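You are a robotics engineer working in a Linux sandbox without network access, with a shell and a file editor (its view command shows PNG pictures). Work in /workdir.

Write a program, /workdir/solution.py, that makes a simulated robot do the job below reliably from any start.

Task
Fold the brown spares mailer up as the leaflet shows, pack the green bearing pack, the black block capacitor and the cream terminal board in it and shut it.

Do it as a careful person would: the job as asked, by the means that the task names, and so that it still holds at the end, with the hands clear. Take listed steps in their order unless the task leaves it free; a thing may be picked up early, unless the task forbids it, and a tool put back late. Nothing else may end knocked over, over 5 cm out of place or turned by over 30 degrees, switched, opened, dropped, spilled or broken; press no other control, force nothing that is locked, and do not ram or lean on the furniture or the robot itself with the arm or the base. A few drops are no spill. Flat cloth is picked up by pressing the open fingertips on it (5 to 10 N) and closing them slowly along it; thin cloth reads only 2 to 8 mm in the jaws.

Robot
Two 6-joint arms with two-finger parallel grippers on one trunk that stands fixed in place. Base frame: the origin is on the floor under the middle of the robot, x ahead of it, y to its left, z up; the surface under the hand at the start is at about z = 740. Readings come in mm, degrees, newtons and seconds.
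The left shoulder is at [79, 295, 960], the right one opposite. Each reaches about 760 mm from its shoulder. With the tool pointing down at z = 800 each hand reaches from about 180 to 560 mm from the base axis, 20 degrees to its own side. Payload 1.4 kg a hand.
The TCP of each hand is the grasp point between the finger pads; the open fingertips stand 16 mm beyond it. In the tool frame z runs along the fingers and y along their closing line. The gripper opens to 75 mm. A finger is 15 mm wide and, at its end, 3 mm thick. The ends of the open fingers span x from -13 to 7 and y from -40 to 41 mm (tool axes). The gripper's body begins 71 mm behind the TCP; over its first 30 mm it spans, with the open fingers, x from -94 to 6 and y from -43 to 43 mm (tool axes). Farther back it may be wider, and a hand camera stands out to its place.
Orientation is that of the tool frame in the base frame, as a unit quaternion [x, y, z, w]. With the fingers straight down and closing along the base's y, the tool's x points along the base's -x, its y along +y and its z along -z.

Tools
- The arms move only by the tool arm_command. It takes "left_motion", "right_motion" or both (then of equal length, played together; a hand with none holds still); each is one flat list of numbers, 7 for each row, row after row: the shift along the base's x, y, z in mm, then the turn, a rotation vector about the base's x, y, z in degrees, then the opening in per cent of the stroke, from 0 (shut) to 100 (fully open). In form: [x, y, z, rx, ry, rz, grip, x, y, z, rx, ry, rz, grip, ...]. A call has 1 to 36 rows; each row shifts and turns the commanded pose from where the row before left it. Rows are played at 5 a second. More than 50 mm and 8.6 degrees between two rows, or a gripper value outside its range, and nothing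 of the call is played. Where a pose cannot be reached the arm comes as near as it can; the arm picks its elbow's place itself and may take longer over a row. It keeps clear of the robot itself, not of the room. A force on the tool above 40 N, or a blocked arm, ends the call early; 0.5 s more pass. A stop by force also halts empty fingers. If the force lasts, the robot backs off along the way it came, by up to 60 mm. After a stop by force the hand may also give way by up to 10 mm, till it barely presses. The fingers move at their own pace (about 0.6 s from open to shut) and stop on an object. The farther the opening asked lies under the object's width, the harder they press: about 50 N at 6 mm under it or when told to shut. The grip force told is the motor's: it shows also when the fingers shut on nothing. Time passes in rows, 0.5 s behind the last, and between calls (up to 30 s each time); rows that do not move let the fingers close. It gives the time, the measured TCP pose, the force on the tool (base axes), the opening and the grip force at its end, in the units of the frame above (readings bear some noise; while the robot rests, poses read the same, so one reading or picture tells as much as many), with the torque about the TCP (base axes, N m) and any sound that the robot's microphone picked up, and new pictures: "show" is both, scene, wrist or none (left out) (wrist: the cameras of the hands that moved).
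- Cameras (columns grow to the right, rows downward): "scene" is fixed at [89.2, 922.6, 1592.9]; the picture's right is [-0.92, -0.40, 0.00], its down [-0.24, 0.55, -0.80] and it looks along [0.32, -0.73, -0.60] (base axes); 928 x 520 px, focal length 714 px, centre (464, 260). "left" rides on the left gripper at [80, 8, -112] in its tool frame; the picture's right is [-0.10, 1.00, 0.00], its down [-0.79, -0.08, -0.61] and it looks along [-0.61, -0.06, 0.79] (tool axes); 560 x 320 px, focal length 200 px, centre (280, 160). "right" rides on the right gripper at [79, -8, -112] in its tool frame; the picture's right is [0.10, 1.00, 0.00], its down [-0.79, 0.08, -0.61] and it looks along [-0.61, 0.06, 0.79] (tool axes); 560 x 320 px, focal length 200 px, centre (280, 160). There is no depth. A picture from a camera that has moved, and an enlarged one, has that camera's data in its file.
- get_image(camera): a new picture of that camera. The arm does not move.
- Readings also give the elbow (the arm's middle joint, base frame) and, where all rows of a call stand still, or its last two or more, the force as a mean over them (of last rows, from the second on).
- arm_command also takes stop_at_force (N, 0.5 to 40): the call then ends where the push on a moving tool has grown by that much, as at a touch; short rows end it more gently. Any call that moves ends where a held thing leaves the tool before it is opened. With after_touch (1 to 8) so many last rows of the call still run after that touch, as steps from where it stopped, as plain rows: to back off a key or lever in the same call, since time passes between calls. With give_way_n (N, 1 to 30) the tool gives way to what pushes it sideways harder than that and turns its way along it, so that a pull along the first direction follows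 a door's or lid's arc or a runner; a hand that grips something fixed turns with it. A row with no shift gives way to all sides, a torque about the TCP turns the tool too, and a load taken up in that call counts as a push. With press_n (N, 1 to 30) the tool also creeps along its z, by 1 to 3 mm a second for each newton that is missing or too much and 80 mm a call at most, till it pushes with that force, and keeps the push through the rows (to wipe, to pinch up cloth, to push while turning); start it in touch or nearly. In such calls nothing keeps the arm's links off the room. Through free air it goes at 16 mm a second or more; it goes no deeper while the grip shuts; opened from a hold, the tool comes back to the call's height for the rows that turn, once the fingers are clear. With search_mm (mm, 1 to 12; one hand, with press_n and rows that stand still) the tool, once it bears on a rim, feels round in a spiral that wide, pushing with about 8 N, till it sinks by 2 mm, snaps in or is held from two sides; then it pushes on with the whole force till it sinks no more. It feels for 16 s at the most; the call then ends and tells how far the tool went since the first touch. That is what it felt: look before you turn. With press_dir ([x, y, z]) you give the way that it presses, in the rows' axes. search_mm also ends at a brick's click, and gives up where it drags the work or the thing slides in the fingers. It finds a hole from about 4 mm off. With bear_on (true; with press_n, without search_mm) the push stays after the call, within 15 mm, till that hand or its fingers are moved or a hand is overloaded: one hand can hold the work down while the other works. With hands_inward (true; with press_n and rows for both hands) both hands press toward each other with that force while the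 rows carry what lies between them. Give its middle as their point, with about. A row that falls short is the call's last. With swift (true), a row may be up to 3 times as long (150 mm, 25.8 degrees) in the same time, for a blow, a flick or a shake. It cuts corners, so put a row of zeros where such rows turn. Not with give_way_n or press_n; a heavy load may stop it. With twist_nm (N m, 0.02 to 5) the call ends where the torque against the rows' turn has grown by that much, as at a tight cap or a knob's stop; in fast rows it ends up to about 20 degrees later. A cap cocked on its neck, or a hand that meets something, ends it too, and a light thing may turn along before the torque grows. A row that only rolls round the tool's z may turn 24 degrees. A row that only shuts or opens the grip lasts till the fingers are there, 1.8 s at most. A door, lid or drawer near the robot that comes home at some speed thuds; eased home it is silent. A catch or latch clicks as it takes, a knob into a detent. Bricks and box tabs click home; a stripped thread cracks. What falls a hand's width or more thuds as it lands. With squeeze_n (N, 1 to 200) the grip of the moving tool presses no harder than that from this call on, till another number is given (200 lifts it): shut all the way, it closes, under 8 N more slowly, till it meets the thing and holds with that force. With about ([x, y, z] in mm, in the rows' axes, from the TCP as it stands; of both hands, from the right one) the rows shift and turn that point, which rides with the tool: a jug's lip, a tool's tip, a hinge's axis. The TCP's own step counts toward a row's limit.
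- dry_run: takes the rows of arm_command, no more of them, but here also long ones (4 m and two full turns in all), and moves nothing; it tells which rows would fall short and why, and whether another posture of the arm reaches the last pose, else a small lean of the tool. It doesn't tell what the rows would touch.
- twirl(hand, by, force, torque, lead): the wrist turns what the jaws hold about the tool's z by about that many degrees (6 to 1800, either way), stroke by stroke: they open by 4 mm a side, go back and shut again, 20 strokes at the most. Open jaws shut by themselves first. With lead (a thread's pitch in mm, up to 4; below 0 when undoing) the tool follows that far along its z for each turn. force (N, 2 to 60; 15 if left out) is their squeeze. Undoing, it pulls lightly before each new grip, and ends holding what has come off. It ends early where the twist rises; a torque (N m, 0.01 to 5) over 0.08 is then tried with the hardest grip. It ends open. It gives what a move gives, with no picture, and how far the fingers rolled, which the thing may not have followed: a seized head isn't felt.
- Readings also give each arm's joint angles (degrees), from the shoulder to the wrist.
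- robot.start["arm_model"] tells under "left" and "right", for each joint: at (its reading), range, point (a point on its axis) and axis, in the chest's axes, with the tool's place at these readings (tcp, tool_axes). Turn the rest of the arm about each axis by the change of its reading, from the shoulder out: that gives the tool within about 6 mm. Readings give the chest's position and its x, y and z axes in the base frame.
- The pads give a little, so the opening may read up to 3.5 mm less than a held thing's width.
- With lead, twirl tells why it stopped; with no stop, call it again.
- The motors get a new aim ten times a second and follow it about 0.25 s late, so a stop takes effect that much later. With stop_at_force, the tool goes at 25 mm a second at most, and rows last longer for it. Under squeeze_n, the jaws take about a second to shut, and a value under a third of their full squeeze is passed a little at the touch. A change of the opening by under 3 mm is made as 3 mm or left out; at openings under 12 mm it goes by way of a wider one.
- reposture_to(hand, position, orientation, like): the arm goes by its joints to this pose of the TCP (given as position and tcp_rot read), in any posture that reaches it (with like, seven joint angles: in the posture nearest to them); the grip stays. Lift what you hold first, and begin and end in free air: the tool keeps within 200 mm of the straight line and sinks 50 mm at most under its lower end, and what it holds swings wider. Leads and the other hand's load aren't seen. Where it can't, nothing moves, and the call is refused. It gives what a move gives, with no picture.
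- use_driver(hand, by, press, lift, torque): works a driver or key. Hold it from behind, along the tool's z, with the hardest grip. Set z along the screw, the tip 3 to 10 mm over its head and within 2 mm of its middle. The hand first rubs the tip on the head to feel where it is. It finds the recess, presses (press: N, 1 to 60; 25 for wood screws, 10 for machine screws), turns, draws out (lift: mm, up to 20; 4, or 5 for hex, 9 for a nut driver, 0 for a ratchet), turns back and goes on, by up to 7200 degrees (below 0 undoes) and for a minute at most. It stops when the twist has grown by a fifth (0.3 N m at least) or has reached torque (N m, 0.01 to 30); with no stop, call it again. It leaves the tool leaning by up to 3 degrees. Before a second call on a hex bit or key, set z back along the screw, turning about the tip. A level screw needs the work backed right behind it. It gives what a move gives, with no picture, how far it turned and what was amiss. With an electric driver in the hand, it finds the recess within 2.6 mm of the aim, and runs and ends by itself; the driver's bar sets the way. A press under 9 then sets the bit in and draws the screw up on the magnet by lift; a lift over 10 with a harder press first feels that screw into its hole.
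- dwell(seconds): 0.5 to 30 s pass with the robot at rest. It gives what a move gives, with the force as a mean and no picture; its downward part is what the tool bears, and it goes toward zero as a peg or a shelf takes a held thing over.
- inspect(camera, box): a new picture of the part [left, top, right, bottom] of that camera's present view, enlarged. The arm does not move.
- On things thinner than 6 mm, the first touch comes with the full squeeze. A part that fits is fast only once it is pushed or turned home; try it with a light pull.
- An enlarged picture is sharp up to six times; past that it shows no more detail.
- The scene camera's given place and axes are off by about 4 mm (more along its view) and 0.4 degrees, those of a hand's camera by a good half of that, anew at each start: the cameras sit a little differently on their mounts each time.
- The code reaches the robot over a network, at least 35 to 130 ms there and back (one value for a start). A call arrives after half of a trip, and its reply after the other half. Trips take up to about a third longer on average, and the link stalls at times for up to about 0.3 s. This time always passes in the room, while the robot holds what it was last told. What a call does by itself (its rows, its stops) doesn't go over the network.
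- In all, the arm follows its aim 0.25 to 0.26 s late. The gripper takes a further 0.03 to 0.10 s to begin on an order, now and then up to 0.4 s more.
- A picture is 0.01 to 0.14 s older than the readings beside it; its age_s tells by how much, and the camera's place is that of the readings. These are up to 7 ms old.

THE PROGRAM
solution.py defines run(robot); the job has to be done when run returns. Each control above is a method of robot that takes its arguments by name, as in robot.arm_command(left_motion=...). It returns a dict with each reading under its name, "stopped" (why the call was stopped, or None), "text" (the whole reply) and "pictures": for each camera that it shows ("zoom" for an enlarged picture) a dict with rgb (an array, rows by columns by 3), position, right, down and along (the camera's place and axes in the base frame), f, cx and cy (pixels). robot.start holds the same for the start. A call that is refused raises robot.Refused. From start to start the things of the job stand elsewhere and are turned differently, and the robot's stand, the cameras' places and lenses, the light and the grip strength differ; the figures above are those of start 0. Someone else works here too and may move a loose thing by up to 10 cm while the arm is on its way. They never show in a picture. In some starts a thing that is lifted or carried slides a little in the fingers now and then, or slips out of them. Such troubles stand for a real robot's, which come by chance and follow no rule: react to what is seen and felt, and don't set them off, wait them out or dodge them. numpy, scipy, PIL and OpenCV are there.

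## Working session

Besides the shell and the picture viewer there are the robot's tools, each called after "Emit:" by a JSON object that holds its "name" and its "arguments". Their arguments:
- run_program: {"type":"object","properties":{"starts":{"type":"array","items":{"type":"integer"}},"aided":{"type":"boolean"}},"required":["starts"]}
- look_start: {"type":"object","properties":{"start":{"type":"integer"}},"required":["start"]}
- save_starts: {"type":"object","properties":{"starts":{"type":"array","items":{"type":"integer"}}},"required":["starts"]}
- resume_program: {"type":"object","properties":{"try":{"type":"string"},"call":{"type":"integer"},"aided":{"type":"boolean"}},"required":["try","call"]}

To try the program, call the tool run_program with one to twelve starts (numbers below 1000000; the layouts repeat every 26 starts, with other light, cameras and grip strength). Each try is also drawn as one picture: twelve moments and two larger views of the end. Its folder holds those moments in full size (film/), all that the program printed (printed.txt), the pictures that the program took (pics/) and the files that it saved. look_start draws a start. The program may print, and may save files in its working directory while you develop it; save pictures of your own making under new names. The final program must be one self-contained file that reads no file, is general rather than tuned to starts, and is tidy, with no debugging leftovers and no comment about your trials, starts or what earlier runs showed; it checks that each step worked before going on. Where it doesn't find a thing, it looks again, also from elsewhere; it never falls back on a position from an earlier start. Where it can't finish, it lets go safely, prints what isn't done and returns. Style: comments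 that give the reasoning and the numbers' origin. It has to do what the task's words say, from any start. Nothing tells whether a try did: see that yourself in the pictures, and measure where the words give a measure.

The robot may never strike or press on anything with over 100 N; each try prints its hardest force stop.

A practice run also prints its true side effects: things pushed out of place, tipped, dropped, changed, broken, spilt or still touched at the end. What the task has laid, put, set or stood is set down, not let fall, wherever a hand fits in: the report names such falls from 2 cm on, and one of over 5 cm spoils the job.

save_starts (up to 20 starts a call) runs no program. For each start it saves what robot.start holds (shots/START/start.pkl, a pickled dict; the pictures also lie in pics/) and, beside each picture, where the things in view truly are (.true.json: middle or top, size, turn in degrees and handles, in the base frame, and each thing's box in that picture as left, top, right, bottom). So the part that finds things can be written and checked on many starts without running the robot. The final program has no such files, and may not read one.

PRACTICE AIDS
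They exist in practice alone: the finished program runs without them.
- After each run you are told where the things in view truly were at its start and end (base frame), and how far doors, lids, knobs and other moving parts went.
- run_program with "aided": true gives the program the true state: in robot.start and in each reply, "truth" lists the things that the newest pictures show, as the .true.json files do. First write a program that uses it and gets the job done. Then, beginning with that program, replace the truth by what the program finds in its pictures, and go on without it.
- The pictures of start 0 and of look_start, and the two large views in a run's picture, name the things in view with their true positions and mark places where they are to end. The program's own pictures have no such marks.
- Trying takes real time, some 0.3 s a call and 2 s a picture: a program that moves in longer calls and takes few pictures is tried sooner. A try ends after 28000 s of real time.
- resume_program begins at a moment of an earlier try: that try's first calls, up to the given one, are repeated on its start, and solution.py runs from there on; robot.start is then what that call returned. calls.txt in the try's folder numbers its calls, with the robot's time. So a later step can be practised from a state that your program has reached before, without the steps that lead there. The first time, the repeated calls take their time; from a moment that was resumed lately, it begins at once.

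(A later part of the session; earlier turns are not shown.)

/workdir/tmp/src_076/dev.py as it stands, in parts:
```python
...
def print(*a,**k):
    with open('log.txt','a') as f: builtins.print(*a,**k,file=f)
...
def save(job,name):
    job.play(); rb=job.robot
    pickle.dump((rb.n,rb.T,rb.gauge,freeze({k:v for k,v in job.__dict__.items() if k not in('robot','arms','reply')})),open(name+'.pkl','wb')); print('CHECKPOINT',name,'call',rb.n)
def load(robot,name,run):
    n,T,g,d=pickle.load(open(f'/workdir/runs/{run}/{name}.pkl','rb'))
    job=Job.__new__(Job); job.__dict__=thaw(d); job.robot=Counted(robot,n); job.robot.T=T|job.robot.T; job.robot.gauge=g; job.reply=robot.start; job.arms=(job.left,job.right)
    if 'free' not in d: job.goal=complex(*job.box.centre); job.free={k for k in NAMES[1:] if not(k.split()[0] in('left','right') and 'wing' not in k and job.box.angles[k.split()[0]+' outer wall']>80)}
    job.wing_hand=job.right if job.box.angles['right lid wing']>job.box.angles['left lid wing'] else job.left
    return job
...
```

```bash
cd /workdir; cat src/m_sides.py; cat src/n_lid.py; for s in 78 81 83 85 87 89 91 93 95 97 100 102; do python3 -c "
import json;d=json.load(open('runs/076_start$s/pics/000_scene.json'));print($s,d.get('position'),d.get('f'))"; done
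```

```text
# ------------------------------------------------------------------------------- the side walls


class SideJaws:
    """A hand at a side wall. Its upper fingertip bears on the inner wall, 38 mm from the crease;
    the lower one later holds the outer wall up. The tilt is the fingers' from upright, outward."""
    Y, RADIUS = -14, 38

    def __init__(self, arm, box):
        self.arm, self.f = arm, box.frame(arm)

    def at(self, x, z):
        return self.f.at(x, self.Y, z)

    def ray(self, angle):
        """The way of a panel that is folded up so far from flat."""
        return self.f.way(cos(angle), 0, sin(angle))

    def axes(self, tilt):
        """The hand leans toward the robot to keep its body off the lid."""
        lean = np.interp(tilt, [35, 55], [32, 22])
        return self.f.aim((-sin(tilt) * cos(lean), sin(lean), -cos(tilt) * cos(lean)), -Y)

    def contact(self, outer, inner):
        """Where the upper fingertip is with the outer wall at one angle and the inner wall at the
        other to it. Of the two creases between them the one farther from the finger yields first.
        While the inner wall is flatter than the finger, its rim rides on the finger."""
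        top, way = outer + np.interp(inner, [0, 50, 120, 150], [0, 16, 75, 92]), outer + inner
        steep, rest = max(way, 42), INNER_END - INNER - self.RADIUS
        return (self.at(OUTER, CARD / 2) + (TOP - OUTER) * self.ray(outer) + (INNER - TOP) * self.ray(top)
                + (self.RADIUS + rest) * self.ray(way) - rest * self.ray(steep) + 3.5 * self.ray(steep - 90))

    def to(self, p, tilt, gap, force=(0, 0, 0), couple=0, shut=False):
        """Queue the upper fingertip to p, where it pushes with that force."""
        middle = p + gap / 2 * self.ray(-tilt)
        moment = np.cross(p - middle, force) + couple * np.cross(self.ray(0), self.ray(90))
        self.arm.to(middle, self.axes(tilt), 0 if shut else gap, speed=70, push=np.r_[force, moment])

    def between(self, p, lower, force=(0, 0, 0)):
        """The same, with the lower fingertip at a point too."""
        gap = np.linalg.norm(p - lower)
        self.to(p, np.degrees(np.arcsin((p - lower)[2] / gap)), gap, force)

    def straddle(self, p, tilt, x, force, **more):
        """The same, with the lower finger touching the outer wall at x: with its tip or, tilted
        inward, with its face on the wall's top corner."""
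        out, _, up = self.f.axes.T @ (self.at(x, 60) - p)
        self.to(p, tilt, out / cos(tilt) if tilt > 0 else out * cos(tilt) - up * sin(tilt), force, **more)


class SideFolder(WallFolder):
    def sides(self):
        """An inner wall is prised only after that side's ears, or the hand would hook it. The side
        whose wing was prised is rolled first, while the back wall still leans that wing out of the way."""
        first, second = self.wing_hand, self.other(self.wing_hand)
        for arm in (second, first):
            side = SIDES[arm.side]
            self.fold({side + "front ear": (86, 68), side + "back ear": (86, 68)}, self.fold_ears, arm)
            self.fold({side + "inner wall": (11, 7.5)}, self.prise_side, arm)
        save(self, 'ears')  #d
        self.latch_side(first, True)
        save(self, 's1')  #d
        self.latch_side(second, False)
        save(self, 's2')  #d

    def prise_side(self, arm, effort):
        """No farther than 36 degrees, and less under a harder grip, which carries it farther: a crease
        that was bent more would later yield before the one above it, and the tabs would miss their slots."""
        self.prise(arm, (INNER, -10), X, INNER_END - INNER, 36 - 2 * min(effort, 2), effort, least_lean=20)

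    def iron_side(self, arm):
        """Stroke a side flat that a failed try has left curled. That takes half of the curl out."""
        f = self.box.frame(arm)
        self.hold_inside(self.other(arm))
        self.press(arm, f.at(110, -12, CARD), f.aim((-0.1, 0.55, -1), -Y), 3)
        arm.to(by=f.way(90, 0, 0), push=f.way(3, 0, -4), speed=40).to(push=-6 * Z)
        self.dwell(8)
        self.release(arm)

    def latch_side(self, arm, first):
        """Each of the two tabs clicks as it drops into its slot, and the wall then stays upright."""
        side, self.clicks = SIDES[arm.side], 0
        locked = {side + name: angle for name, angle in (
            ("outer wall", 89.5), ("wall top", 82), ("inner wall", 98), ("front ear", 90), ("back ear", 90))}
        for count in range(4):
            outer, top, inner = (self.box.angles[side + name] for name in ("outer wall", "wall top", "inner wall"))
            if count and outer < 25 < top + inner:
                self.attempt(self.iron_side, arm)
                self.look({side + "outer wall": 0, side + "wall top": top / 2, side + "inner wall": inner / 2})
            elif outer < 25 and top + inner < 6 + 2 * count:
                self.fold({side + "inner wall": (11, 7.5)}, self.prise_side, arm)
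            self.recentre(count)
            self.attempt(self.roll_side, arm, first)
            self.look(locked | {"front wall": 88, "back wall": 89}, [side + "outer wall"])
            if self.box.angles[side + "outer wall"] > 80 and (self.clicks >= 2 or count >= 2):
                self.box, self.free = self.box.but(locked), self.free - set(locked)
                return
            print('RETRY side', self.clicks); save(self, f'retry{self.robot.n}')  #d
        raise Stuck(f"the {side}side wall did not latch")

    def roll_side(self, arm, first):
        """The wall's top clears the ears only while the front and back walls are within 5 degrees
        of upright. Till the first side holds them so, the hands have to."""
        holder = self.other(arm)
        self.hold_inside(holder)
        for end, leans in ((1, self.box.angles["back wall"] < 64), (-1, True)):
            if first and leans:
                self.prop(arm, end)
                self.unprop(arm, end)
        self.raise_side(arm)
        self.meet()
        holder.to().back(95)
        if first:
            self.prop(holder, 1)
        else:
            holder.posture(REST, OPEN)
        self.probe(arm, 'propped')  #d
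        self.play()
        if arm.miss()[2] > 11.5:    # with no card to bear its push the hand sinks by 15 mm, else by 6
            raise Stopped("the side wall did not come up")
        self.close_side(arm)
        if first:
            self.unprop(holder, 1)
        self.play()
        arm.wait(2, 50).to().back(70)
        self.play(squeeze_n=200)
        self.lift(arm, 130)

    def prop(self, arm, end):
        """Push the back (1) or the front (-1) wall upright, where its ears meet the base."""
        f = self.box.frame(arm)
        axes = f.aim((-3, 0.1, -1), -Y) if end > 0 else f.aim((-1, 0.5, -1), X - Y)
        if end > 0:     # round the lid's wing, and in under it
            y = WALL + 22 + 42 / np.tan(np.radians(np.clip(self.box.angles["back wall"], 35, 75)))
            arm.swing(f.at(165, 0, 85), axes, 0).to(f.at(165, y + 5, 60)).to(f.at(69, y, 42))
        else:
            arm.swing(f.at(95, -85, 110), axes, 0).to(f.at(69, -85, 42))
        self.settle(arm, 3)
        arm.to(f.at(69, 60 if end > 0 else -64, 42), push=f.way(0, -1.2 * end, 0), speed=60).wait(2)

    def unprop(self, arm, end):
        f = self.box.frame(arm)
        arm.to(f.at(72, end * 85, 42)).to(f.at(165, 95, 70) if end > 0 else f.at(110, -80, 85))

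    def raise_side(self, arm):
        """Lift the side by its inner wall while the jaws open, till the outer wall is upright
        against the lower fingertip and the inner wall lies level under the upper one."""
        jaws = SideJaws(arm, self.box)
        if self.box.angles[SIDES[arm.side] + "outer wall"] > 25:    # it has been up before, and stands half rolled
            p, lower = jaws.contact(90, 86), jaws.at(94, 30)
            arm.swing(jaws.at(170, 120), jaws.axes(35), 60)
            for out, up, inward, down in ((55, 45, 0, 0), (55, 12, 0, 0), (28, 12, 0, 0), (14, 12, 2, 0),
                                          (0, 12, 4, 0), (0, 0, 3, 2)):
                shift = jaws.f.way(out, 0, up)
                jaws.between(p + shift, lower + shift, inward * jaws.ray(180) - down * Z)
            return
        # Tilted any farther, the gripper's body would not clear a part that is parked there.
        self.slip_under(arm, jaws.at(220, 0), jaws.at(196, 0), jaws.axes(49))
        if arm.miss() @ jaws.ray(180) > 12:
            raise Stopped("the fingertip did not get under the inner wall")
        for outer, inner, gap in ((10, 20, 0), (20, 22, 0), (30, 24, 20), (40, 26, 45), (52, 28, 68),
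                                  (66, 30, 70), (78, 34, 70)):
            jaws.to(jaws.contact(outer, inner), 56, gap, (1 + outer / 100) * jaws.ray(outer + inner / 2 + 90))
        # The push on the inner wall, square to it, turns from inward to downward.
        for outer, inner, x, z, inward, down in ((90, 36, 108, 34, 2.4, 1.5), (91, 52, 102, 32, 2, 2.5),
                                                 (91, 70, 97, 31, 1.1, 3.3), (90, 86, 94, 30, 0.5, 3.8)):
            jaws.between(jaws.contact(outer, inner), jaws.at(x, z), inward * jaws.ray(180) - down * Z)

    def close_side(self, arm):
        """Roll the inner wall down and pinch it to the outer one. The tabs would jam on the base,
        so the hand rolls outward as it shuts, which lifts them; rolled inward, it drives them home."""
        jaws = SideJaws(arm, self.box)
        for inner, tilt, x in ((102, 22, 93), (118, 10, 92), (132, 0, 91), (145, -7, 91), (157, -12, 90.5)):
            jaws.straddle(jaws.contact(89, inner), tilt, x, -4.5 * Z)
        self.probe(arm, 'rolled')  #d
        self.play()
        if np.linalg.norm(arm.miss()) > 20:
            raise Stopped("the inner wall does not roll down")
        for x, z, tilt in ((69, 24, -10), (74, 26, -6), (80, 28, 0)):
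            jaws.straddle(jaws.at(x, z), tilt, 90, -4 * Z, shut=True)
        arm.wait(3)
        self.play(squeeze_n=22)
        self.probe(arm, 'pinched')  #d
        for z, tilt in ((26.5, -7), (25, -14), (23, -21)):
            jaws.straddle(jaws.at(80, z), tilt, 90, -9 * Z, shut=True, couple=400)
            self.play()
            self.probe(arm, f'down {tilt}')  #d
            if self.clicks >= 2:
                break
        arm.to(arm.pose()[0], jaws.axes(0), push=-2 * Z)

# -------------------------------------------------------------------------------------- the lid

DEPTH = TUCK - LID      # of the lid, from its hinge to the tuck's crease


class LidFrame(Frame):
    """The mailer's frame once the back wall is upright. The lid's angles count from upright toward
    the front."""

    def __init__(self, arm, box):
        super().__init__(box.centre, box.yaw, arm.side)

    def ray(self, angle):
        return self.way(0, -sin(angle), cos(angle))

    def on_lid(self, x, height, lid):
        return self.at(x, WALL + 1, LID - WALL + CARD / 2) + height * self.ray(lid)


class Job(SideFolder):
    def fill(self):
        for effort in range(3):
            if self.box.angles["lid"] < -12:
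                break
            self.recentre(effort)
            self.attempt(self.lean_lid, self.right, effort)
            self.look({"lid": -26}, ["lid"])
        self.pack()

    def lean_lid(self, arm, effort):
        """Bend the lid back with the fingertips, out of the way of the hands that pack."""
        f, lid = LidFrame(arm, self.box), self.box.angles["lid"]

        def before(angle):
            return f.on_lid(62, 72, angle) + 5 * f.ray(angle + 90)

        self.hold_inside(self.other(arm))
        arm.swing(before(lid + 25) + f.way(40, -25, 30), f.aim((-0.68, 0.62, -0.42), -Y), 0).to(before(lid + 25))
        for angle in np.linspace(lid, -54 - 4 * effort, 6):
            arm.to(before(angle), push=np.clip((lid - angle) / 8, 0, 2.5) * f.ray(angle - 90))
        self.insist(arm, 3)
        arm.to(before(-30)).to(before(0)).back(50)
        self.release(arm)

    def flaps(self):
        """A wing under 88 degrees would land on the side wall's top."""
        for arm in (self.right, self.left):
            self.fold({SIDES[arm.side] + "lid wing": (93, 89)}, self.fold_wing, arm)
        save(self, 'wings')  #d
        self.fold({"tuck": (52, 40)}, self.crease_tuck, self.left, also={"lid": -12})
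        save(self, 'flaps')  #d

    def shut(self):
        """The fingers feel whether the lid is home, and the pictures show whether it stays so."""
        for effort in range(5):
            self.recentre(effort)
            pressed = self.attempt(self.shut_lid, self.right)
            self.look({"lid": 90, "tuck": 88}, ["lid"])
            if pressed and self.box.angles["lid"] > 85:
                return
            print('RETRY lid'); save(self, f'retry{self.robot.n}')  #d
        raise Stuck("the lid did not stay shut")

    def fold_wing(self, arm, effort):
        """The other hand clasps its own side wall meanwhile."""
        holder = self.other(arm)
        f = self.box.frame(holder)
        p = f.at(85, -28, 46)
        holder.swing(p + 65 * Z, f.aim((0, sin(40), -cos(40)), -Y), 36).to(p + 25 * Z)
        self.settle(holder, 2)
        holder.to(p, speed=60).wait(3, 6).to(push=-7 * Z)
        self.pinch_wing(arm, min(170, 156 + 6 * effort))
        self.meet()
        holder.to().wait(2, 36).to(by=65 * Z)
        self.lift(arm, 160)

    def pinch_wing(self, arm, top):
        """The hand comes from the side. Its front finger sweeps the wing round while the other goes
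        behind the lid; then the jaws close till the wing is at the angle `top`."""
        f = LidFrame(arm, self.box)
        lid, wing = self.box.angles["lid"], self.box.angles[SIDES[arm.side] + "lid wing"]
        up, front = f.ray(lid), f.ray(lid + 90)
        axes = attitude(f.way(-cos(15), 0, 0) - up * sin(15) - front * sin(10), -up)
        across = axes[:, 1] * np.sign(axes[:, 1] @ front)

        def jaws(x, ahead, gap, push=(0, 0, 0), speed=80):
            """`ahead` is how far the front finger's pad is in front of the lid. The wing is swept
            low down, or the lid would give instead."""
            p = f.on_lid(x, np.interp(x, [42, 77], [56, 36]), lid) + ahead * front
            arm.to(p - gap / 2 * across, axes, gap, push, speed)

        def behind(angle):
            """The jaws whose front finger bears on the wing at this angle, 37 mm from its crease."""
            ahead = 37 * sin(angle) - 3 * cos(angle) + np.interp(angle, [0, 20, 60, 100], [0, 10, 8, 0])
            gap = max(30, ahead + np.interp(angle, [70, 120], [20, 8]))
            return WING + 37 * cos(angle) + 2 * sin(angle), ahead, gap

        x, ahead, gap = (113, -16, 30) if wing < 40 else behind(wing - 25)
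        arm.swing(f.on_lid(155, 70, lid) + (ahead - 10) * front - gap / 2 * across, axes, gap)
        jaws(x, ahead, gap)
        self.settle(arm, 3)
        for angle in range(0 if wing < 40 else 80, 121, 20):
            force = np.clip((angle - wing) / 10, 0, 2.8)
            jaws(*behind(angle), force * (f.way(-sin(angle), 0, 0) + max(0, cos(angle)) * front), 30 + angle / 3)
        ahead = 48.8 * sin(top) - 5
        jaws(42, 30, 39, f.way(-2, 0, 0))
        jaws(26, 27, 37, f.way(-2, 0, 0))
        jaws(26, ahead, ahead + 11)
        arm.wait(2)
        self.probe(arm, 'wing pinched')  #d
        self.dwell(6)
        jaws(27, 40, 54)
        jaws(36, 58, OPEN)
        jaws(130, 68, OPEN, speed=150)

    def crease_tuck(self, arm, effort):
        """Pinch the tuck at its crease and roll it forward to 95 degrees. It keeps some 53, so that
        its spring will hold the shut lid against the front wall."""
        f, lid = LidFrame(arm, self.box), self.box.angles["lid"]

        def pose(lid, pitch, gap, beyond=8):
            """The rear finger's pad on the tuck, which points along `pitch`."""
            axes = attitude(-f.ray(pitch) * cos(20) - f.way(sin(20), 0, 0), f.way(1, 0, 0))
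            return f.on_lid(15, DEPTH, lid) + beyond * f.ray(pitch) + (gap - CARD) / 2 * f.ray(pitch - 90), axes

        arm.swing(*pose(lid, lid + 38, 60, 75), 60).to(*pose(lid, lid + 38, 60, 25))
        self.settle(arm, 2.5)
        arm.to(*pose(lid, lid + 38, 60), speed=60)
        for gap in (45, 33, 22, 12, 3):
            arm.to(*pose(lid, lid + 38, gap), gap)
        arm.wait(2, 0)
        self.probe(arm, 'tuck pinched')  #d
        self.play()
        bend = 170 * np.cross(f.ray(0), f.ray(90))
        for angles in np.linspace((lid, lid + 38), (-14, 78), 6)[1:]:
            arm.to(*pose(*angles, CARD), push=np.r_[-4 * Z, bend])
        self.probe(arm, 'tuck folded')  #d
        self.dwell(6)
        arm.to(*pose(-12, 60, CARD), push=-4 * Z).to(*pose(-9, 46, CARD), push=-3 * Z).to().wait(2, 30).back(70)

    def back_up(self, arm):
        """Stand the fingertips on the table against the back wall, so the box can't slide that way."""
        f = self.box.frame(arm)
        axes = f.aim((-1.6, -0.08, -1), -Y)
        p = f.at(15, WALL + CARD / 2 + 5, 0) + lowest(axes) * Z
        arm.swing(p + f.way(130, 20, 110), axes, 0).to(p + f.way(20, 20, 40)).to(p + f.way(0, 12, 6))
        self.settle(arm, 2)
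        arm.to(p + f.way(0, -2, 4), speed=25).wait(1).to(p, push=-min(12, arm.firmest()) * Z)

    def shut_lid(self, arm):
        """The front fingertip sticks on the tuck and steers both creases: the tuck has to be at
        103 degrees or more to pass inside the front wall. The lid is caged between the fingers till
        the tuck is in; then the rear finger presses it home."""
        f, radius = LidFrame(arm, self.box), 36
        lid0 = self.box.angles["lid"]
        tuck0 = min(self.box.angles["tuck"], 73)    # it is seen edge on, and never keeps more
        cage = 2 * radius * cos(113 / 2) + CARD * sin(113 / 2)
        lead = np.zeros(3)

        def on_tuck(lid, tuck, clear=0):
            return (f.on_lid(8, DEPTH, lid) + radius * f.ray(lid + tuck)
                    + (CARD / 2 + clear) * f.ray(lid + tuck - 90))

        def on_back(lid):
            return f.on_lid(8, DEPTH - radius, lid) + CARD / 2 * f.ray(lid - 90)

        def pose(front, pitch, gap=cage):
            """The hand whose front fingertip's lowest corner is at this point."""
            axes = attitude(f.ray(180 + pitch) * cos(22) - f.way(sin(22), 0, 0), f.way(1, 0, 0))
            return front + gap / 2 * f.ray(pitch - 90) - 5 * axes[:, 0], axes, gap

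        def balance(lid, tuck):
            """The push on the tuck that matches both creases' moments."""
            square = YIELD * 145 / radius * np.clip((tuck - tuck0) / 42, 0, 1)
            hinge = YIELD * 154 * np.clip((lid - lid0) / 20, 0, 1)
            along = (hinge - square * (radius + DEPTH * cos(tuck))) / (DEPTH * sin(tuck))
            return square * f.ray(lid + tuck + 90) + along * f.ray(lid + tuck)

        def follow(p, axes, gap, push, tries):
            """The wrist gives by 4 mm a newton, so what the hand misses is added to its aim."""
            for _ in range(tries):
                arm.to(p + lead, axes, gap, push, speed=50)
                self.play()
                miss = f.way(*(f.axes.T @ (p - arm.pose()[0]) * [0, 1, 1]))
                lead[:] = np.clip(lead + 0.7 * miss, -18, 18)
                if np.linalg.norm(miss) < 2:
                    break
            return np.linalg.norm(miss)

        if lid0 > 68:       # the tuck is in already
            self.press(arm, on_back(lid0), pose(on_back(lid0), 0)[1], 8)
            arm.to(on_back(91), push=-12 * Z, speed=30)
        else:
            if lid0 > 10:   # then the push on the tuck is level enough to slide the box
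                self.back_up(self.other(arm))
                self.meet()
            arm.swing(*pose(on_tuck(lid0, tuck0, 32), 22)).to(*pose(on_tuck(lid0, tuck0, 10), 22))
            self.settle(arm, 2)
            if -10 < lid0 < 10:     # creasing the tuck has drawn it back, which leaves 12 degrees of slack
                follow(*pose(on_tuck(lid0, tuck0), 22), np.zeros(3), 1)
                lid0, tuck0 = lid0 + 12, tuck0 + 4
            # Unless the lid is bent some 24 degrees by the time the tuck is square, the push is not
            # within the fingertip's friction. The cage closes early, while its push is still mostly
            # downward and doesn't slide the box.
            caged = max(38, min(lid0 + 44, 50), lid0 + 8)
            tucks = np.maximum.accumulate([tuck0, tuck0 + 14, 82, 90, 95, 104, 113])
            for part, tuck in zip((0, 0.1, 0.24, 0.44, 0.72, 0.9, 1), tucks):
                lid = np.interp(part, [0, 0.44, 1], [lid0, lid0 + min(24, 0.6 * (caged - lid0)), caged])
                pitch = np.interp(part, [0, 0.72, 1], [22, 15, caged - 33.5])
                follow(*pose(on_tuck(lid, tuck), pitch), balance(lid, tuck), 1 if part < 1 else 3)
                if part in (0, 0.44, 1) or lid0 > 0: self.probe(arm, f'{lid:.0f} {tuck:.0f}', [arm.name]); print('lead', lead)  #d
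            for lid in np.linspace(caged, 67, 5)[1:]:
                miss = follow(*pose(on_tuck(lid, 113), lid - 33.5), f.way(0, 1.5, -3), 2 if lid < 67 else 3)
            self.probe(arm, f'{lid:.0f}', [arm.name]); print('lead', lead, miss)  #d
            if miss > 13:
                raise Stopped("the lid does not come down")
            for lid, pitch, gap in ((72, 22, 46), (77, 11, 58), (83, 3, 72), (91, 0, 72)):
                p, axes, gap = pose(on_back(lid) - gap * f.ray(pitch - 90), pitch, gap)
                arm.to(p + lead / 2, axes, gap, np.r_[-5 * Z, np.cross(gap / 2 * f.ray(pitch - 90), -5 * Z)], 40)
            arm.to(push=-9 * Z)
        self.probe(arm, 'shut', ['scene'])  #d
        self.dwell(8)
        p, axes = arm.pose()
        rear = p + axes[:, 1] * np.sign(axes[:, 1] @ f.way(0, 1, 0)) * arm.opening / 2 - lowest(axes) * Z
        print('ajar %.1f' % (rear - on_back(91))[2])  #d
        if (rear - on_back(91))[2] > 1.5:      # a tuck that stands on the wall keeps it 5 mm higher
            raise Stopped("the lid is not home")
        arm.to(p).to(by=60 * Z, speed=60)
        if self.other(arm).push.any():
            self.other(arm).to().to(by=f.way(-40, 20, 40)).to(by=90 * Z)


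def run(robot):
    job = Job(robot)
    steps = [("set the blank out", job.set_out), ("raise the front and back walls", job.walls),
             ("fold the ears in and roll the side walls", job.sides), ("pack the parts", job.fill),
             ("fold the wings and the tuck", job.flaps), ("shut the lid", job.shut)]
    try:
        while steps:
            steps[0][1]()
            del steps[0]
    except (Stuck, robot.Refused) as trouble:
        with suppress(Stuck, robot.Refused):
            job.retreat()
        print(f"Stopped: {trouble}. Not done: " + "; ".join(name for name, _ in steps) + ".")
78 [210.1, 978.3, 1558.1] 714.3
81 [-419.5, -1134.2, 1863.5] 714.3
83 [428.1, -586.2, 1598.8] 602.8
85 [59.5, 1007.0, 1768.7] 714.3
87 [196.3, -468.9, 1603.6] 638.2
89 [-251.9, 1224.7, 1822.9] 714.3
91 [347.8, -639.8, 1475.1] 554.5
93 [338.9, -737.1, 1398.9] 670.7
95 [377.6, 752.2, 1448.6] 537.1
97 [74.8, -746.2, 1396.9] 673.5
100 [-282.0, -550.3, 2236.3] 714.3
102 [256.8, 554.8, 1651.0] 570.3
```

```bash
cd /workdir; python3 - <<'E'
from PIL import Image
import glob
ns=[155,156,157,172,173,174,228,229,230]
fs=[f'/workdir/runs/076_start85/pics/{n}_zoom.png' for n in ns]
W,H=640,440
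m=Image.new('RGB',(W*3,H*3))
for i,f in enumerate(fs):
    im=Image.open(f).convert('RGB'); print(im.size); im.thumbnail((W,H)); m.paste(im,((i%3)*W,(i//3)*H))
m.save('/workdir/tmp/m.png')
E
cat runs/076_start85/pics/228_zoom.json; cat runs/076_start85/pics/229_zoom.json; cat src/dev.py; cat t/a.py; cat tmp/v1.py tmp/v10.py
```

```text
(928, 520)
(560, 320)
(560, 320)
(928, 520)
(560, 320)
(560, 320)
(928, 520)
(560, 320)
(560, 320)
{"position": [59.5, 1007.0, 1768.7], "right": [-0.9189, -0.3944, 0.0], "down": [-0.2865, 0.6676, -0.6872], "along": [0.2711, -0.6315, -0.7264], "f": 1554.2, "cx": 432.5, "cy": 365.5, "age_s": 0.096}{"position": [241.1, -318.9, 1125.8], "right": [-0.8691, 0.4928, -0.0417], "down": [0.2259, 0.4707, 0.8529], "along": [0.4399, 0.7318, -0.5205], "f": 267.7, "cx": 305.4, "cy": 214.2, "age_s": 0.044}
# ======== development only
import pickle, sys, traceback, builtins, time
np.set_printoptions(precision=1, suppress=True, linewidth=200)
def print(*a,**k):
    with open('log.txt','a') as f: builtins.print(*a,**k,file=f)
class Counted:
    def __init__(s,robot,n=0): s.robot=robot; s.n=n; s.start=robot.start; s.Refused=robot.Refused; s.T={}; s.told={}; s.gauge=np.zeros(2); s.eat(robot.start)
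    def eat(s,r):
        s.seen=set()
        for t in r.get('truth') or []: n=t['name'].replace('brown spares mailer ','').replace(' flap',''); s.T[n]=t; s.seen.add(n)
    def __getattr__(s,k):
        if k.startswith('_'): raise AttributeError(k)
        f=getattr(s.robot,k)
        def call(**kw):
            s.n+=1; r=f(**kw); s.eat(r)
            if 'left_position' in r:
                with open('trace.pkl','ab') as o: pickle.dump((s.n,k,kw,{a:b for a,b in r.items() if a not in('pictures','truth')}),o)
            for l in r['text'].split('\n'):
                if l=='taken' or 'cx and cy' in l or 'stops so far' in l: continue
                if ':' not in l or 'reach' in l or 'stop' in l or 'sound' in l or 'heard' in l: print('  !!',s.n,l[:260])
            return r
        return call
def short(n): return ''.join(w[0] for w in n.split()).upper() if ' ' in n else n
def true_box(job):
    T=job.robot.T; m=T['brown spares mailer']; b=Mailer(m['centre'][:2]+job.robot.gauge,m['yaw']); b.angles|={n:T[n]['now'] for n in b.angles if n in T}; return b
def tell(job,tag=''):
    rb=job.robot; T=rb.T
    if 'brown spares mailer' not in T: return print(f"[{tag}] c{rb.n} t{job.reply['t']:.0f}")
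    m=T['brown spares mailer']; b=true_box(job); new={n:t['now'] for n,t in sorted(T.items()) if 'now' in t and n in rb.seen and abs(t['now']-rb.told.get(n,0))>1.4}; rb.told|=new
    print(f"[{tag}] c{rb.n} t{job.reply['t']:.0f} box({b.centre[0]:.0f},{b.centre[1]:.0f},{m['yaw']:.0f},tilt{m['tilt']:.0f})",' '.join(f"{short(n)}{v:.0f}" for n,v in new.items()))
    for p in job.parts:
        if p.name in rb.seen:
            t=T[p.name]; c=np.array(t['centre'])+[*rb.gauge,0]
            if np.linalg.norm(c-rb.told.get(p.name,0))>2.5:
                f=b.frame(job.right); rb.told[p.name]=c; print('     ',p.name[:5],c,'yaw',t['yaw'],'in box',f.axes.T@(c-f.origin),'%.0f tilt %.0f'%(wrap(t['yaw']-b.yaw),t['tilt']))
_vi=View.__init__
def _vinit(self,picture,*a,**k):
    _vi(self,picture,*a,**k); self.args=({k:picture[k] for k in('f','cx','cy')}|{'png':cv2.imencode('.png',picture['rgb'][...,::-1])[1]},copy.deepcopy(a),k)
View.__init__=_vinit
def freeze(o):
    if type(o) in(Arm,Mailer,Part,Table): return ('obj',type(o).__name__,o.__dict__)
    if type(o) is View: return ('view',o.args,o.position,o.axes,o.cast)
    if type(o) is dict: return {k:freeze(v) for k,v in o.items()}
    if type(o) is list: return [freeze(v) for v in o]
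    return o
def thaw(o):
    if type(o) is tuple and o and isinstance(o[0],str) and o[0]=='obj': c=globals()[o[1]]; n=c.__new__(c); n.__dict__=o[2]; return n
    if type(o) is tuple and o and isinstance(o[0],str) and o[0]=='view':
        p,a,k=o[1]; v=View(p|{'rgb':cv2.imdecode(p['png'],1)[...,::-1]},*a,**k); v.position,v.axes=o[2:4]; return v
    if type(o) is dict: return {k:thaw(v) for k,v in o.items()}
    if type(o) is list: return [thaw(v) for v in o]
    return o
def record(job,kind,views,**more):
    aided='brown spares mailer' in job.robot.T
    pickle.dump(freeze(dict(views=list(views),box=job.box,parts=job.parts,true=true_box(job) if aided else None,T=job.robot.T,gauge=job.robot.gauge,**more)),open(f'{kind}{job.robot.n:03d}.pkl','wb'))
def shot(job,views,tag):
    I=[cv2.resize(cv2.imdecode(v.args[0]['png'],1),(560,320)) for v in views]
    cv2.imwrite(f'z{job.robot.n:03d}.jpg',cv2.putText(np.hstack(I),f'{job.robot.n} {tag}',(5,25),0,.8,(0,255,255),2))
def differ(b,t): return f"d({b.centre[0]-t.centre[0]:.1f},{b.centre[1]-t.centre[1]:.1f},{wrap(b.yaw-t.yaw):.1f}) "+' '.join(f'{short(n)}{b.angles[n]-t.angles[n]:+.0f}' for n in NAMES if abs(b.angles[n]-t.angles[n])>2.5)
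def looked(job,views,expected,loose,share,box):
    record(job,'look',views,expected=expected,loose=loose,found=box); tag=' '.join(map(short,loose)); job.robot.seen=set(job.robot.T); tell(job,'look '+tag); shot(job,views,tag)
    print(f'      share {share:.2f}',f'({box.centre[0]:.0f},{box.centre[1]:.0f},{box.yaw:.0f})',' '.join(f'{short(n)}{box.angles[n]:.0f}' for n in dict.fromkeys([*loose,'front wall','back wall','lid'])),'|',differ(box,true_box(job)) if 'brown spares mailer' in job.robot.T else '')
Job.looked=looked
def save(job,name):
    job.play(); rb=job.robot
    pickle.dump((rb.n,rb.T,rb.gauge,freeze({k:v for k,v in job.__dict__.items() if k not in('robot','arms','reply')})),open(name+'.pkl','wb')); print('CHECKPOINT',name,'call',rb.n)
def load(robot,name,run):
    n,T,g,d=pickle.load(open(f'/workdir/runs/{run}/{name}.pkl','rb'))
    job=Job.__new__(Job); job.__dict__=thaw(d); job.robot=Counted(robot,n); job.robot.T=T|job.robot.T; job.robot.gauge=g; job.reply=robot.start; job.arms=(job.left,job.right)
    if 'free' not in d: job.goal=complex(*job.box.centre); job.free={k for k in NAMES[1:] if not(k.split()[0] in('left','right') and 'wing' not in k and job.box.angles[k.split()[0]+' outer wall']>80)}
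    job.wing_hand=job.right if job.box.angles['right lid wing']>job.box.angles['left lid wing'] else job.left
    return job
def probe(job,arm,tag='',pic=()):
    job.play()
    if pic and 'brown spares mailer' in job.robot.T:
        I=[]; seen=set()
        for cam in pic: I.append(cv2.resize(job.robot.get_image(camera=cam)['pictures'][cam]['rgb'][...,::-1],(560,320))); seen|=job.robot.seen
        job.robot.seen=seen; cv2.imwrite(f'z{job.robot.n:03d}.jpg',cv2.putText(np.hstack(I),f'{job.robot.n} {tag}',(5,25),0,.8,(0,255,255),2))
    tell(job,tag); a=arm; f=job.box.frame(a)
    J=a.chain(a.q+a.offset,TIP)[2]; lag=np.where(a.heading>0,a.friction[1],a.friction[0])*(a.heading!=0)
    tau=np.radians(a.aim-a.q-lag)*STIFFNESS; w=1/(STIFFNESS*np.abs(FRICTION).mean(0)); F=np.linalg.lstsq(J[:3].T/1000*w[:,None],tau*w,rcond=None)[0]
    print('     ',a.name[0],'tip',f.axes.T@(a.pose()[0]-f.origin),'miss',f.axes.T@a.miss(),'F',f.axes.T@F,'dq',a.wanted-a.q,'gap',a.opening)
Job.probe=probe
_cal=Job.calibrate
def calibrate(job):
    views=_cal(job); T=job.robot.T
    if 'brown spares mailer' in T: m=T['brown spares mailer']; job.robot.gauge=job.box.centre-m['centre'][:2]; print('gauge',job.robot.gauge,job.box.yaw-m['yaw'])
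    job.robot.seen=set(T); tell(job,'calibrated'); record(job,'survey',views); return views
Job.calibrate=calibrate
_spot=Job.spot
def spot(job,part,views,guesses,*a,**k):
    record(job,'spot'+part.name[0],views if len(views)<8 else [],guesses=[np.array(g) for g in guesses]); ok=_spot(job,part,views,guesses,*a,**k)
    if len(views)==1: shot(job,views,part.name)
    if part.name in job.robot.T and ok: t=job.robot.T[part.name]; print('      err',part.centre-job.robot.gauge-t['centre'][:2],wrap(part.yaw-t['yaw'],dict(g=90,b=360,c=180)[part.name[0]]))
    return ok
Job.spot=spot
_flat=Job.look_flat
def look_flat(job): _flat(job); job.robot.seen=set(job.robot.T); tell(job,'flat')
Job.look_flat=look_flat
def guarded(job,steps):
    try:
        for name in steps: t=time.process_time(); (getattr(job,name) if isinstance(name,str) else name)(); print(f'== {name} done, cpu {time.process_time()-t:.0f}')
    except Exception:
        print(traceback.format_exc()); builtins.print('FAILED',traceback.format_exc()[-200:])
        for a in job.arms: a.rows=[]
        job.probe(job.right,'failed',['scene','left','right'])
def run(robot):
    job=Job(Counted(robot))
    guarded(job,['set_out',lambda:save(job,'placed'),'walls','sides','fill',lambda:save(job,'packed'),'flaps','shut'])
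import sys,glob,re,os
exec(''.join(open(f).read() for f in sorted(glob.glob('/workdir/src/[a-z]_*.py'))+['/workdir/src/dev.py'])); print=builtins.print
def rec(f): return thaw(pickle.load(open(f,'rb')))
def draw(box,views,name='/workdir/tmp/m.png',more=()):
    rows=[]
    for b in (box,*more):
        I=[]
        for v in views:
            im=cv2.imdecode(v.args[0]['png'],1); k=560/im.shape[1]; im=cv2.resize(im,None,fx=k,fy=k); e=Edges(b,v)
            if len(e.points):
                px=max(1.5,2*np.median(e.scale)); off,found=e.matches(px); ok=found&(np.abs(off)<.6*px+.4)
                for p,o,fr in zip(e.pixels,ok,e.free): cv2.circle(im,tuple(int(x) for x in p*k),1,((0,255,0) if o else (0,0,255)) if fr else ((255,255,0) if o else (255,0,255)),-1)
            I.append(np.pad(im[:400],((0,max(0,400-len(im))),(0,0),(0,0))))
        rows.append(np.hstack(I))
    cv2.imwrite(name,np.vstack(rows))
exec(open('/workdir/tmp/v1.py').read())
for n in (291,298,322,351,411):
    D=rec(f'/workdir/runs/066_start13/look{n}.pkl'); t=D['true']; V=D['views']
    for worked in (['left outer wall'],['left outer wall','left inner wall']):
        score,share,b=locate(D['box'],V,worked,set(NAMES[1:]))
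        print(n,worked,'%.0f %.2f'%(score,share),[f'{short(k)}{t.angles[k]:.0f}:{b.angles[k]:.0f}' for k in('left outer wall','left wall top','left inner wall')])
```

View /workdir/tmp/m.png

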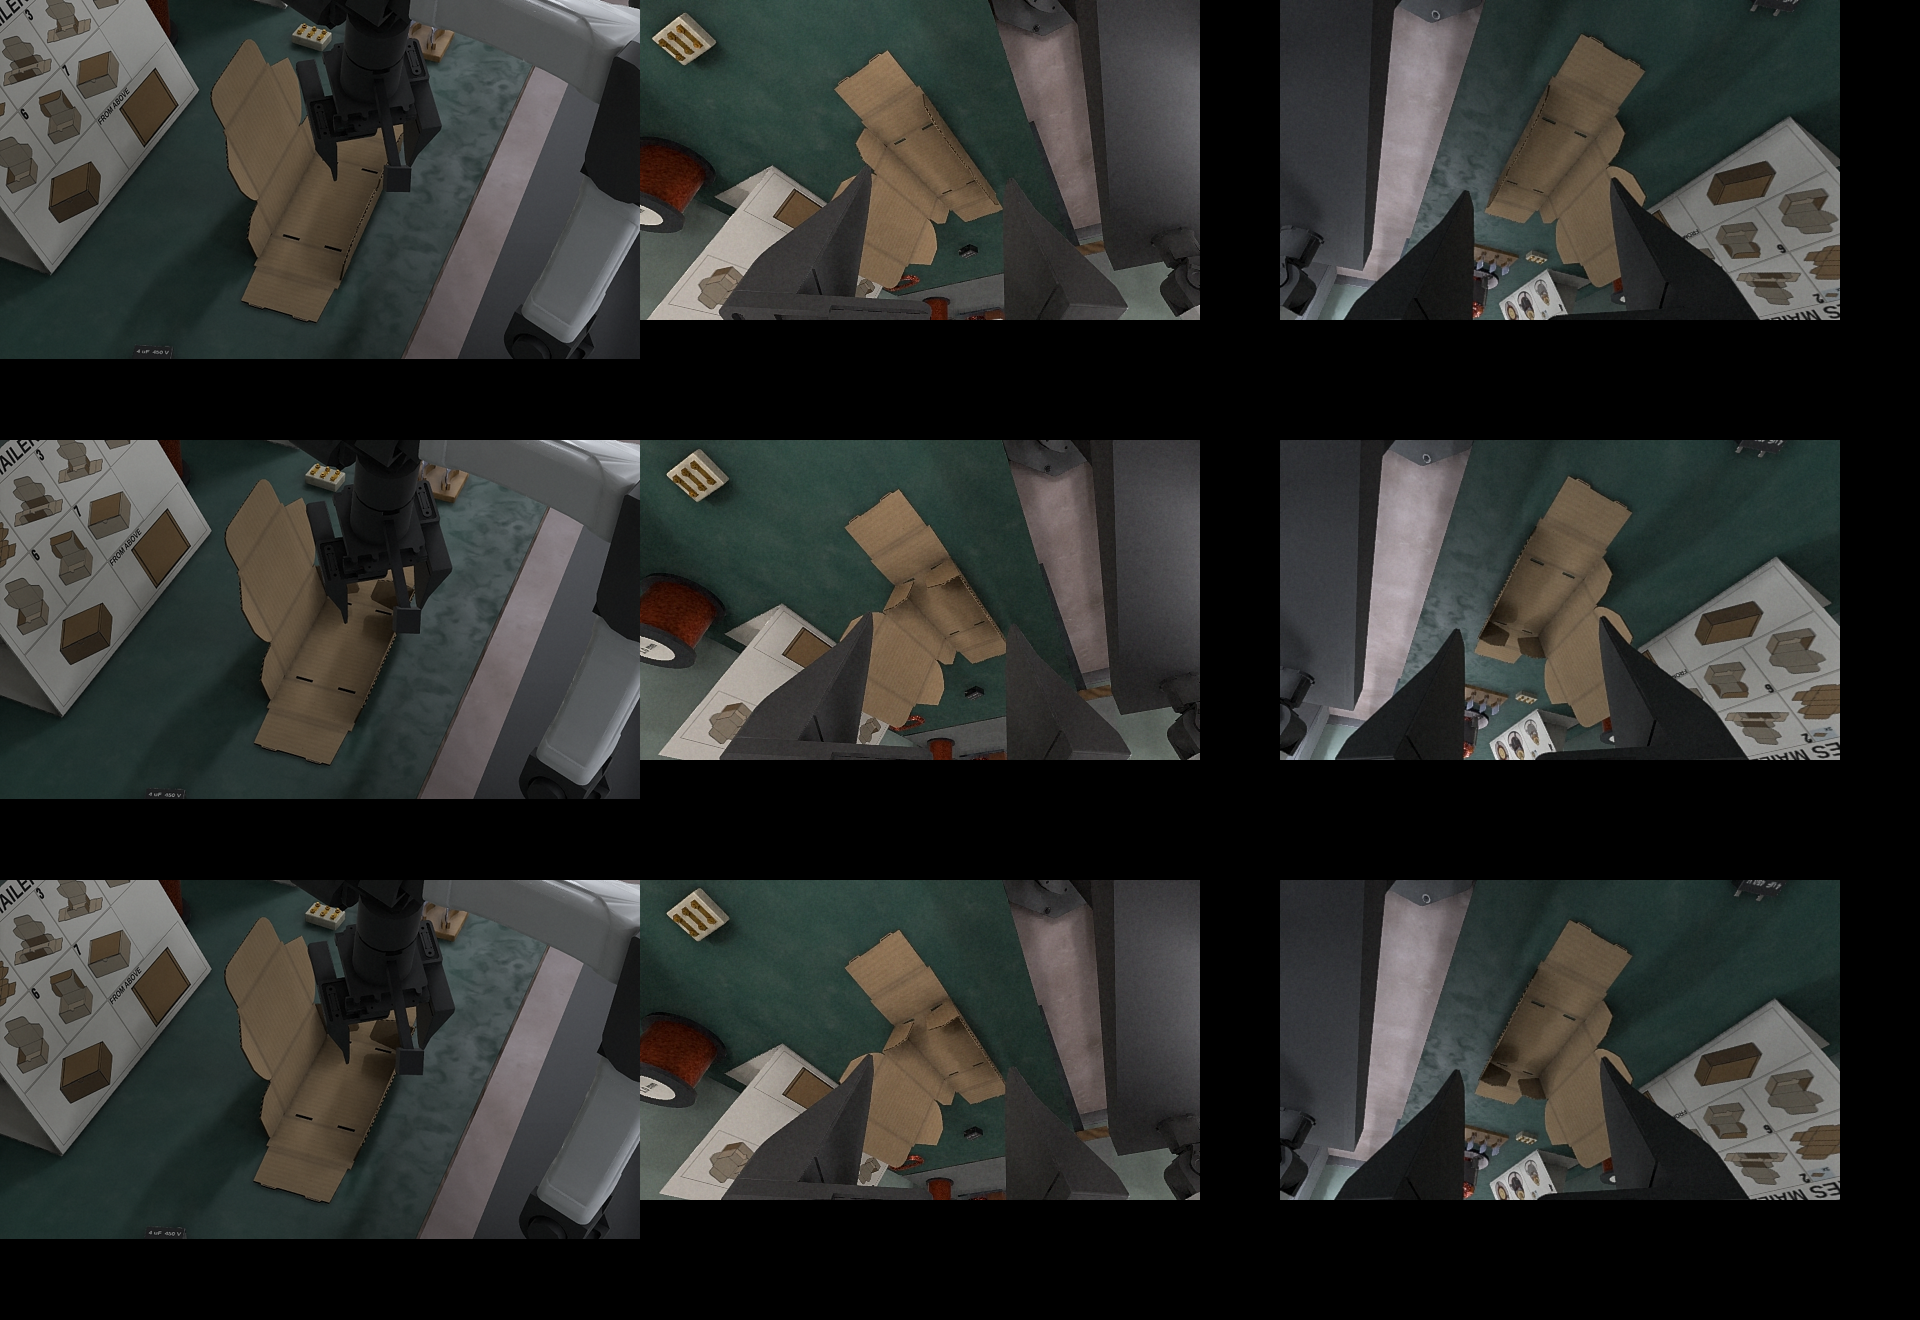

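```bash
cd /workdir; ls runs/076_start85; cat src/c_mailer.py | sed -n 1,140p; grep -n "def hand" -A22 src/b_arm.py
```

```text
calls.txt
film
film.png
pics
printed.txt
solution.py

# ----------------------------------------------------------------------------------- the mailer

# The die-cut, measured on pictures of the flat blank. Creases, from the middle of the base:
WALL, EAR, OUTER, TOP, INNER, LID, WING, TUCK = 56.5, 85.0, 88.4, 146.3, 153.1, 114.5, 77.0, 224.0
EAR_END, INNER_END = 137.3, 209.0
INSIDE = 80.0       # from the middle to a finished side wall
CENTROID = 47j      # of its area
LUGS = 9.0          # how far they stand out of the capacitor
SIDES = {1: "right ", -1: "left "}


def die_cut():
    """Each panel, parents first: its parent, a point and the direction of its crease (folding up
    is positive) and its outline, anticlockwise on the flat blank."""
    def both(half):
        return half + [(-x, y) for x, y in reversed(half)]

    panels = {
        "base": (None, (0, 0), (1, 0), both([(OUTER, -WALL), (OUTER, WALL)])),
        "front wall": ("base", (0, -WALL), (-1, 0),
                       both([(0, -103.8), (7.4, -106.9), (10.5, -114.3), (EAR, -114.3), (EAR, -WALL)])),
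        "back wall": ("base", (0, WALL), (1, 0), both([(EAR, WALL), (EAR, LID)])),
        "lid": ("back wall", (0, LID), (1, 0), both([(WING, LID), (WING, TUCK)])),
        "tuck": ("lid", (0, TUCK), (1, 0), both([(72.3, TUCK), (72.3, 254), (70.6, 262.4),
                                                 (65.9, 269.6), (58.7, 274.3), (50.3, 276)])),
    }
    ear = [(EAR, 60), (133.3, 60), (EAR_END, 64), (EAR_END, 96.4), (112.5, 110.4), (EAR, 112.4)]
    right = {
        "front ear": ("front wall", EAR, [(x, -y) for x, y in reversed(ear)]),
        "back ear": ("back wall", EAR, ear),
        "outer wall": ("base", OUTER, [(OUTER, -57.9), (TOP, -57.9), (TOP, 57.9), (OUTER, 57.9)]),
        "wall top": ("outer wall", TOP, [(TOP, -54), (INNER, -54), (INNER, 54), (TOP, 54)]),
        "inner wall": ("wall top", INNER,
                       [(INNER, -54), (INNER_END, -50.8), (INNER_END, 50.8), (INNER, 54)]),
        "lid wing": ("lid", WING, [(WING, 117.3), (85, 118.8), (93, 122.5), (101, 128.5), (109, 138),
                                   (125.8, 163.5), (125.8, 200.5), (WING, 217.5)]),
    }
    for side, prefix in SIDES.items():
        for name, (parent, crease, outline) in right.items():
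            panels[prefix + name] = (prefix + parent if parent in right else parent,
                                     (side * crease, 0), (0, -side),
                                     [(side * x, y) for x, y in outline[::side]])
    return {name: (parent, np.array([*point, 0.0]), np.array([*axis, 0.0]),
                   np.array([(x, y, 0.0) for x, y in outline]))
            for name, (parent, point, axis, outline) in panels.items()}


PANELS = die_cut()


class Frame:
    """The mailer's frame as one hand sees it: x runs out to that hand's side, so one description
    of a move serves both hands."""

    def __init__(self, centre, yaw, side=1):
        self.origin = np.array([*centre, TABLE])
        self.axes = turn(Z, yaw) * [side, 1, 1]

    def at(self, x, y, z):
        return self.origin + self.axes @ [x, y, z]

    def way(self, x, y, z):
        return self.axes @ [x, y, z]

    def aim(self, along, camera):
        return attitude(self.way(*along), self.way(*camera))


class Mailer:
    """Where the mailer lies and how far each crease is folded."""

    def __init__(self, centre, yaw):
        self.centre, self.yaw = np.array(centre, float), yaw
        self.angles = dict.fromkeys(PANELS, 0.0)

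    def but(self, angles, move=(0, 0, 0)):
        """A copy with other angles at these creases, moved along x and y and turned."""
        other = Mailer(self.centre + move[:2], self.yaw + move[2])
        other.angles = self.angles | angles
        return other

    def frame(self, arm):
        return Frame(self.centre, self.yaw, arm.side)

    def placed(self):
        """Axes and origins that carry each panel from the flat die-cut to where it is."""
        poses = {None: (turn(Z, self.yaw), np.array([*self.centre, TABLE + CARD / 2]))}
        for name, (parent, point, axis, _) in PANELS.items():
            axes, origin = poses[parent]
            folded = axes @ turn(axis, self.angles[name])
            poses[name] = folded, origin + (axes - folded) @ point
        return [np.array(column) for column in zip(*list(poses.values())[1:])]


def corners(size, x=0, y=0, z=0):
    """Those of a cuboid of this size, with the middle of its underside at x, y, z."""
    return np.array([(i, j, k) for i in (-0.5, 0.5) for j in (-0.5, 0.5) for k in (0, 1)]) * size + [x, y, z]


class Part:
    """A thing to pack: its length, width and height, the cuboids that it is made of, its hues and
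    where it lies."""

    def __init__(self, name, size, solids, period, hues, gaps, bleed):
        self.name, self.size, self.solids = name, np.array(size, float), solids
        self.period = period    # the turn after which it looks the same
        self.hues = hues
        self.gaps = gaps        # the width of the marks on it that have other hues
        self.bleed = bleed      # pixels by which its hues spread beyond its outline
        self.centre, self.yaw, self.floor = None, 0.0, TABLE
        self.blocked = []       # its place and the grip's bearing each time that a hand was stopped at it


def the_parts():
    """Sizes and hues were measured on pictures. Two lugs stand out of the capacitor's side, and the
    board's brass studs, too thin to count, stand 7 mm over its slab."""
    lugs = [corners((5, LUGS, 2), x, 16.5, 12) for x in (-14, 14)]
    return [Part("green bearing pack", (50, 50, 18), [corners((50, 50, 18))], 90,
                 [GREEN, PALE_GREEN], 26, 1.6),
            Part("black block capacitor", (47, 42, 21), [corners((47, 33, 21), y=-LUGS / 2), *lugs],
                 360, [GREY], 0, 0.2),
            Part("cream terminal board", (56, 36, 23), [corners((56, 36, 16))], 180,
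                 [CREAM, BRASS], 30, 1.2)]
123:    def hand(self):
124-        """The fingers and the gripper's body as they stand now, each by its corners."""
125-        p, axes = self.pose()
126-        return [p + solid @ axes.T for solid in (*fingers(self.opening, 1.5), BODY, WRIST)]
127-
128-    def solve(self, p, axes, q=None, spare=2, lax=12):
129-        """The posture in which the fingertips truly have this pose, or None. Every joint keeps some
130-        degrees to spare for friction and pushing; to that end the hand may lean by `lax` degrees."""
131-        if q is None:
132-            out = p - self.points[0]
133-            q = np.array([np.degrees(np.arctan2(out[1], out[0])), 30, 90, 45, 90, 0.0])
134-        low, high, weight = self.low + spare, self.high - spare, np.repeat([1, 25], 3)
135-        low[2] = 26 + spare     # the elbow is straight at 14 degrees, and can't be steered near there
136-        for count in range(30):
137-            here, now, jacobian = self.true_chain(q)
138-            miss = np.r_[p - here, np.radians(rotvec(axes @ now.T))]
139-            system = np.vstack([jacobian * weight[:, None], (1 + count / 2) * np.eye(6)]) * np.pi / 180
140-            bounds = np.clip([low - q, high - q], [[-25], [-24]], [[24], [25]])
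141-            step = lsq_linear(system, np.r_[weight * miss, np.zeros(6)], bounds, "bvls").x
142-            if np.abs(step).max() < 0.02:
143-                break
144-            q = q + step
145-        return q if np.linalg.norm(miss[:3]) < 1 and np.degrees(np.linalg.norm(miss[3:])) < lax else None
```

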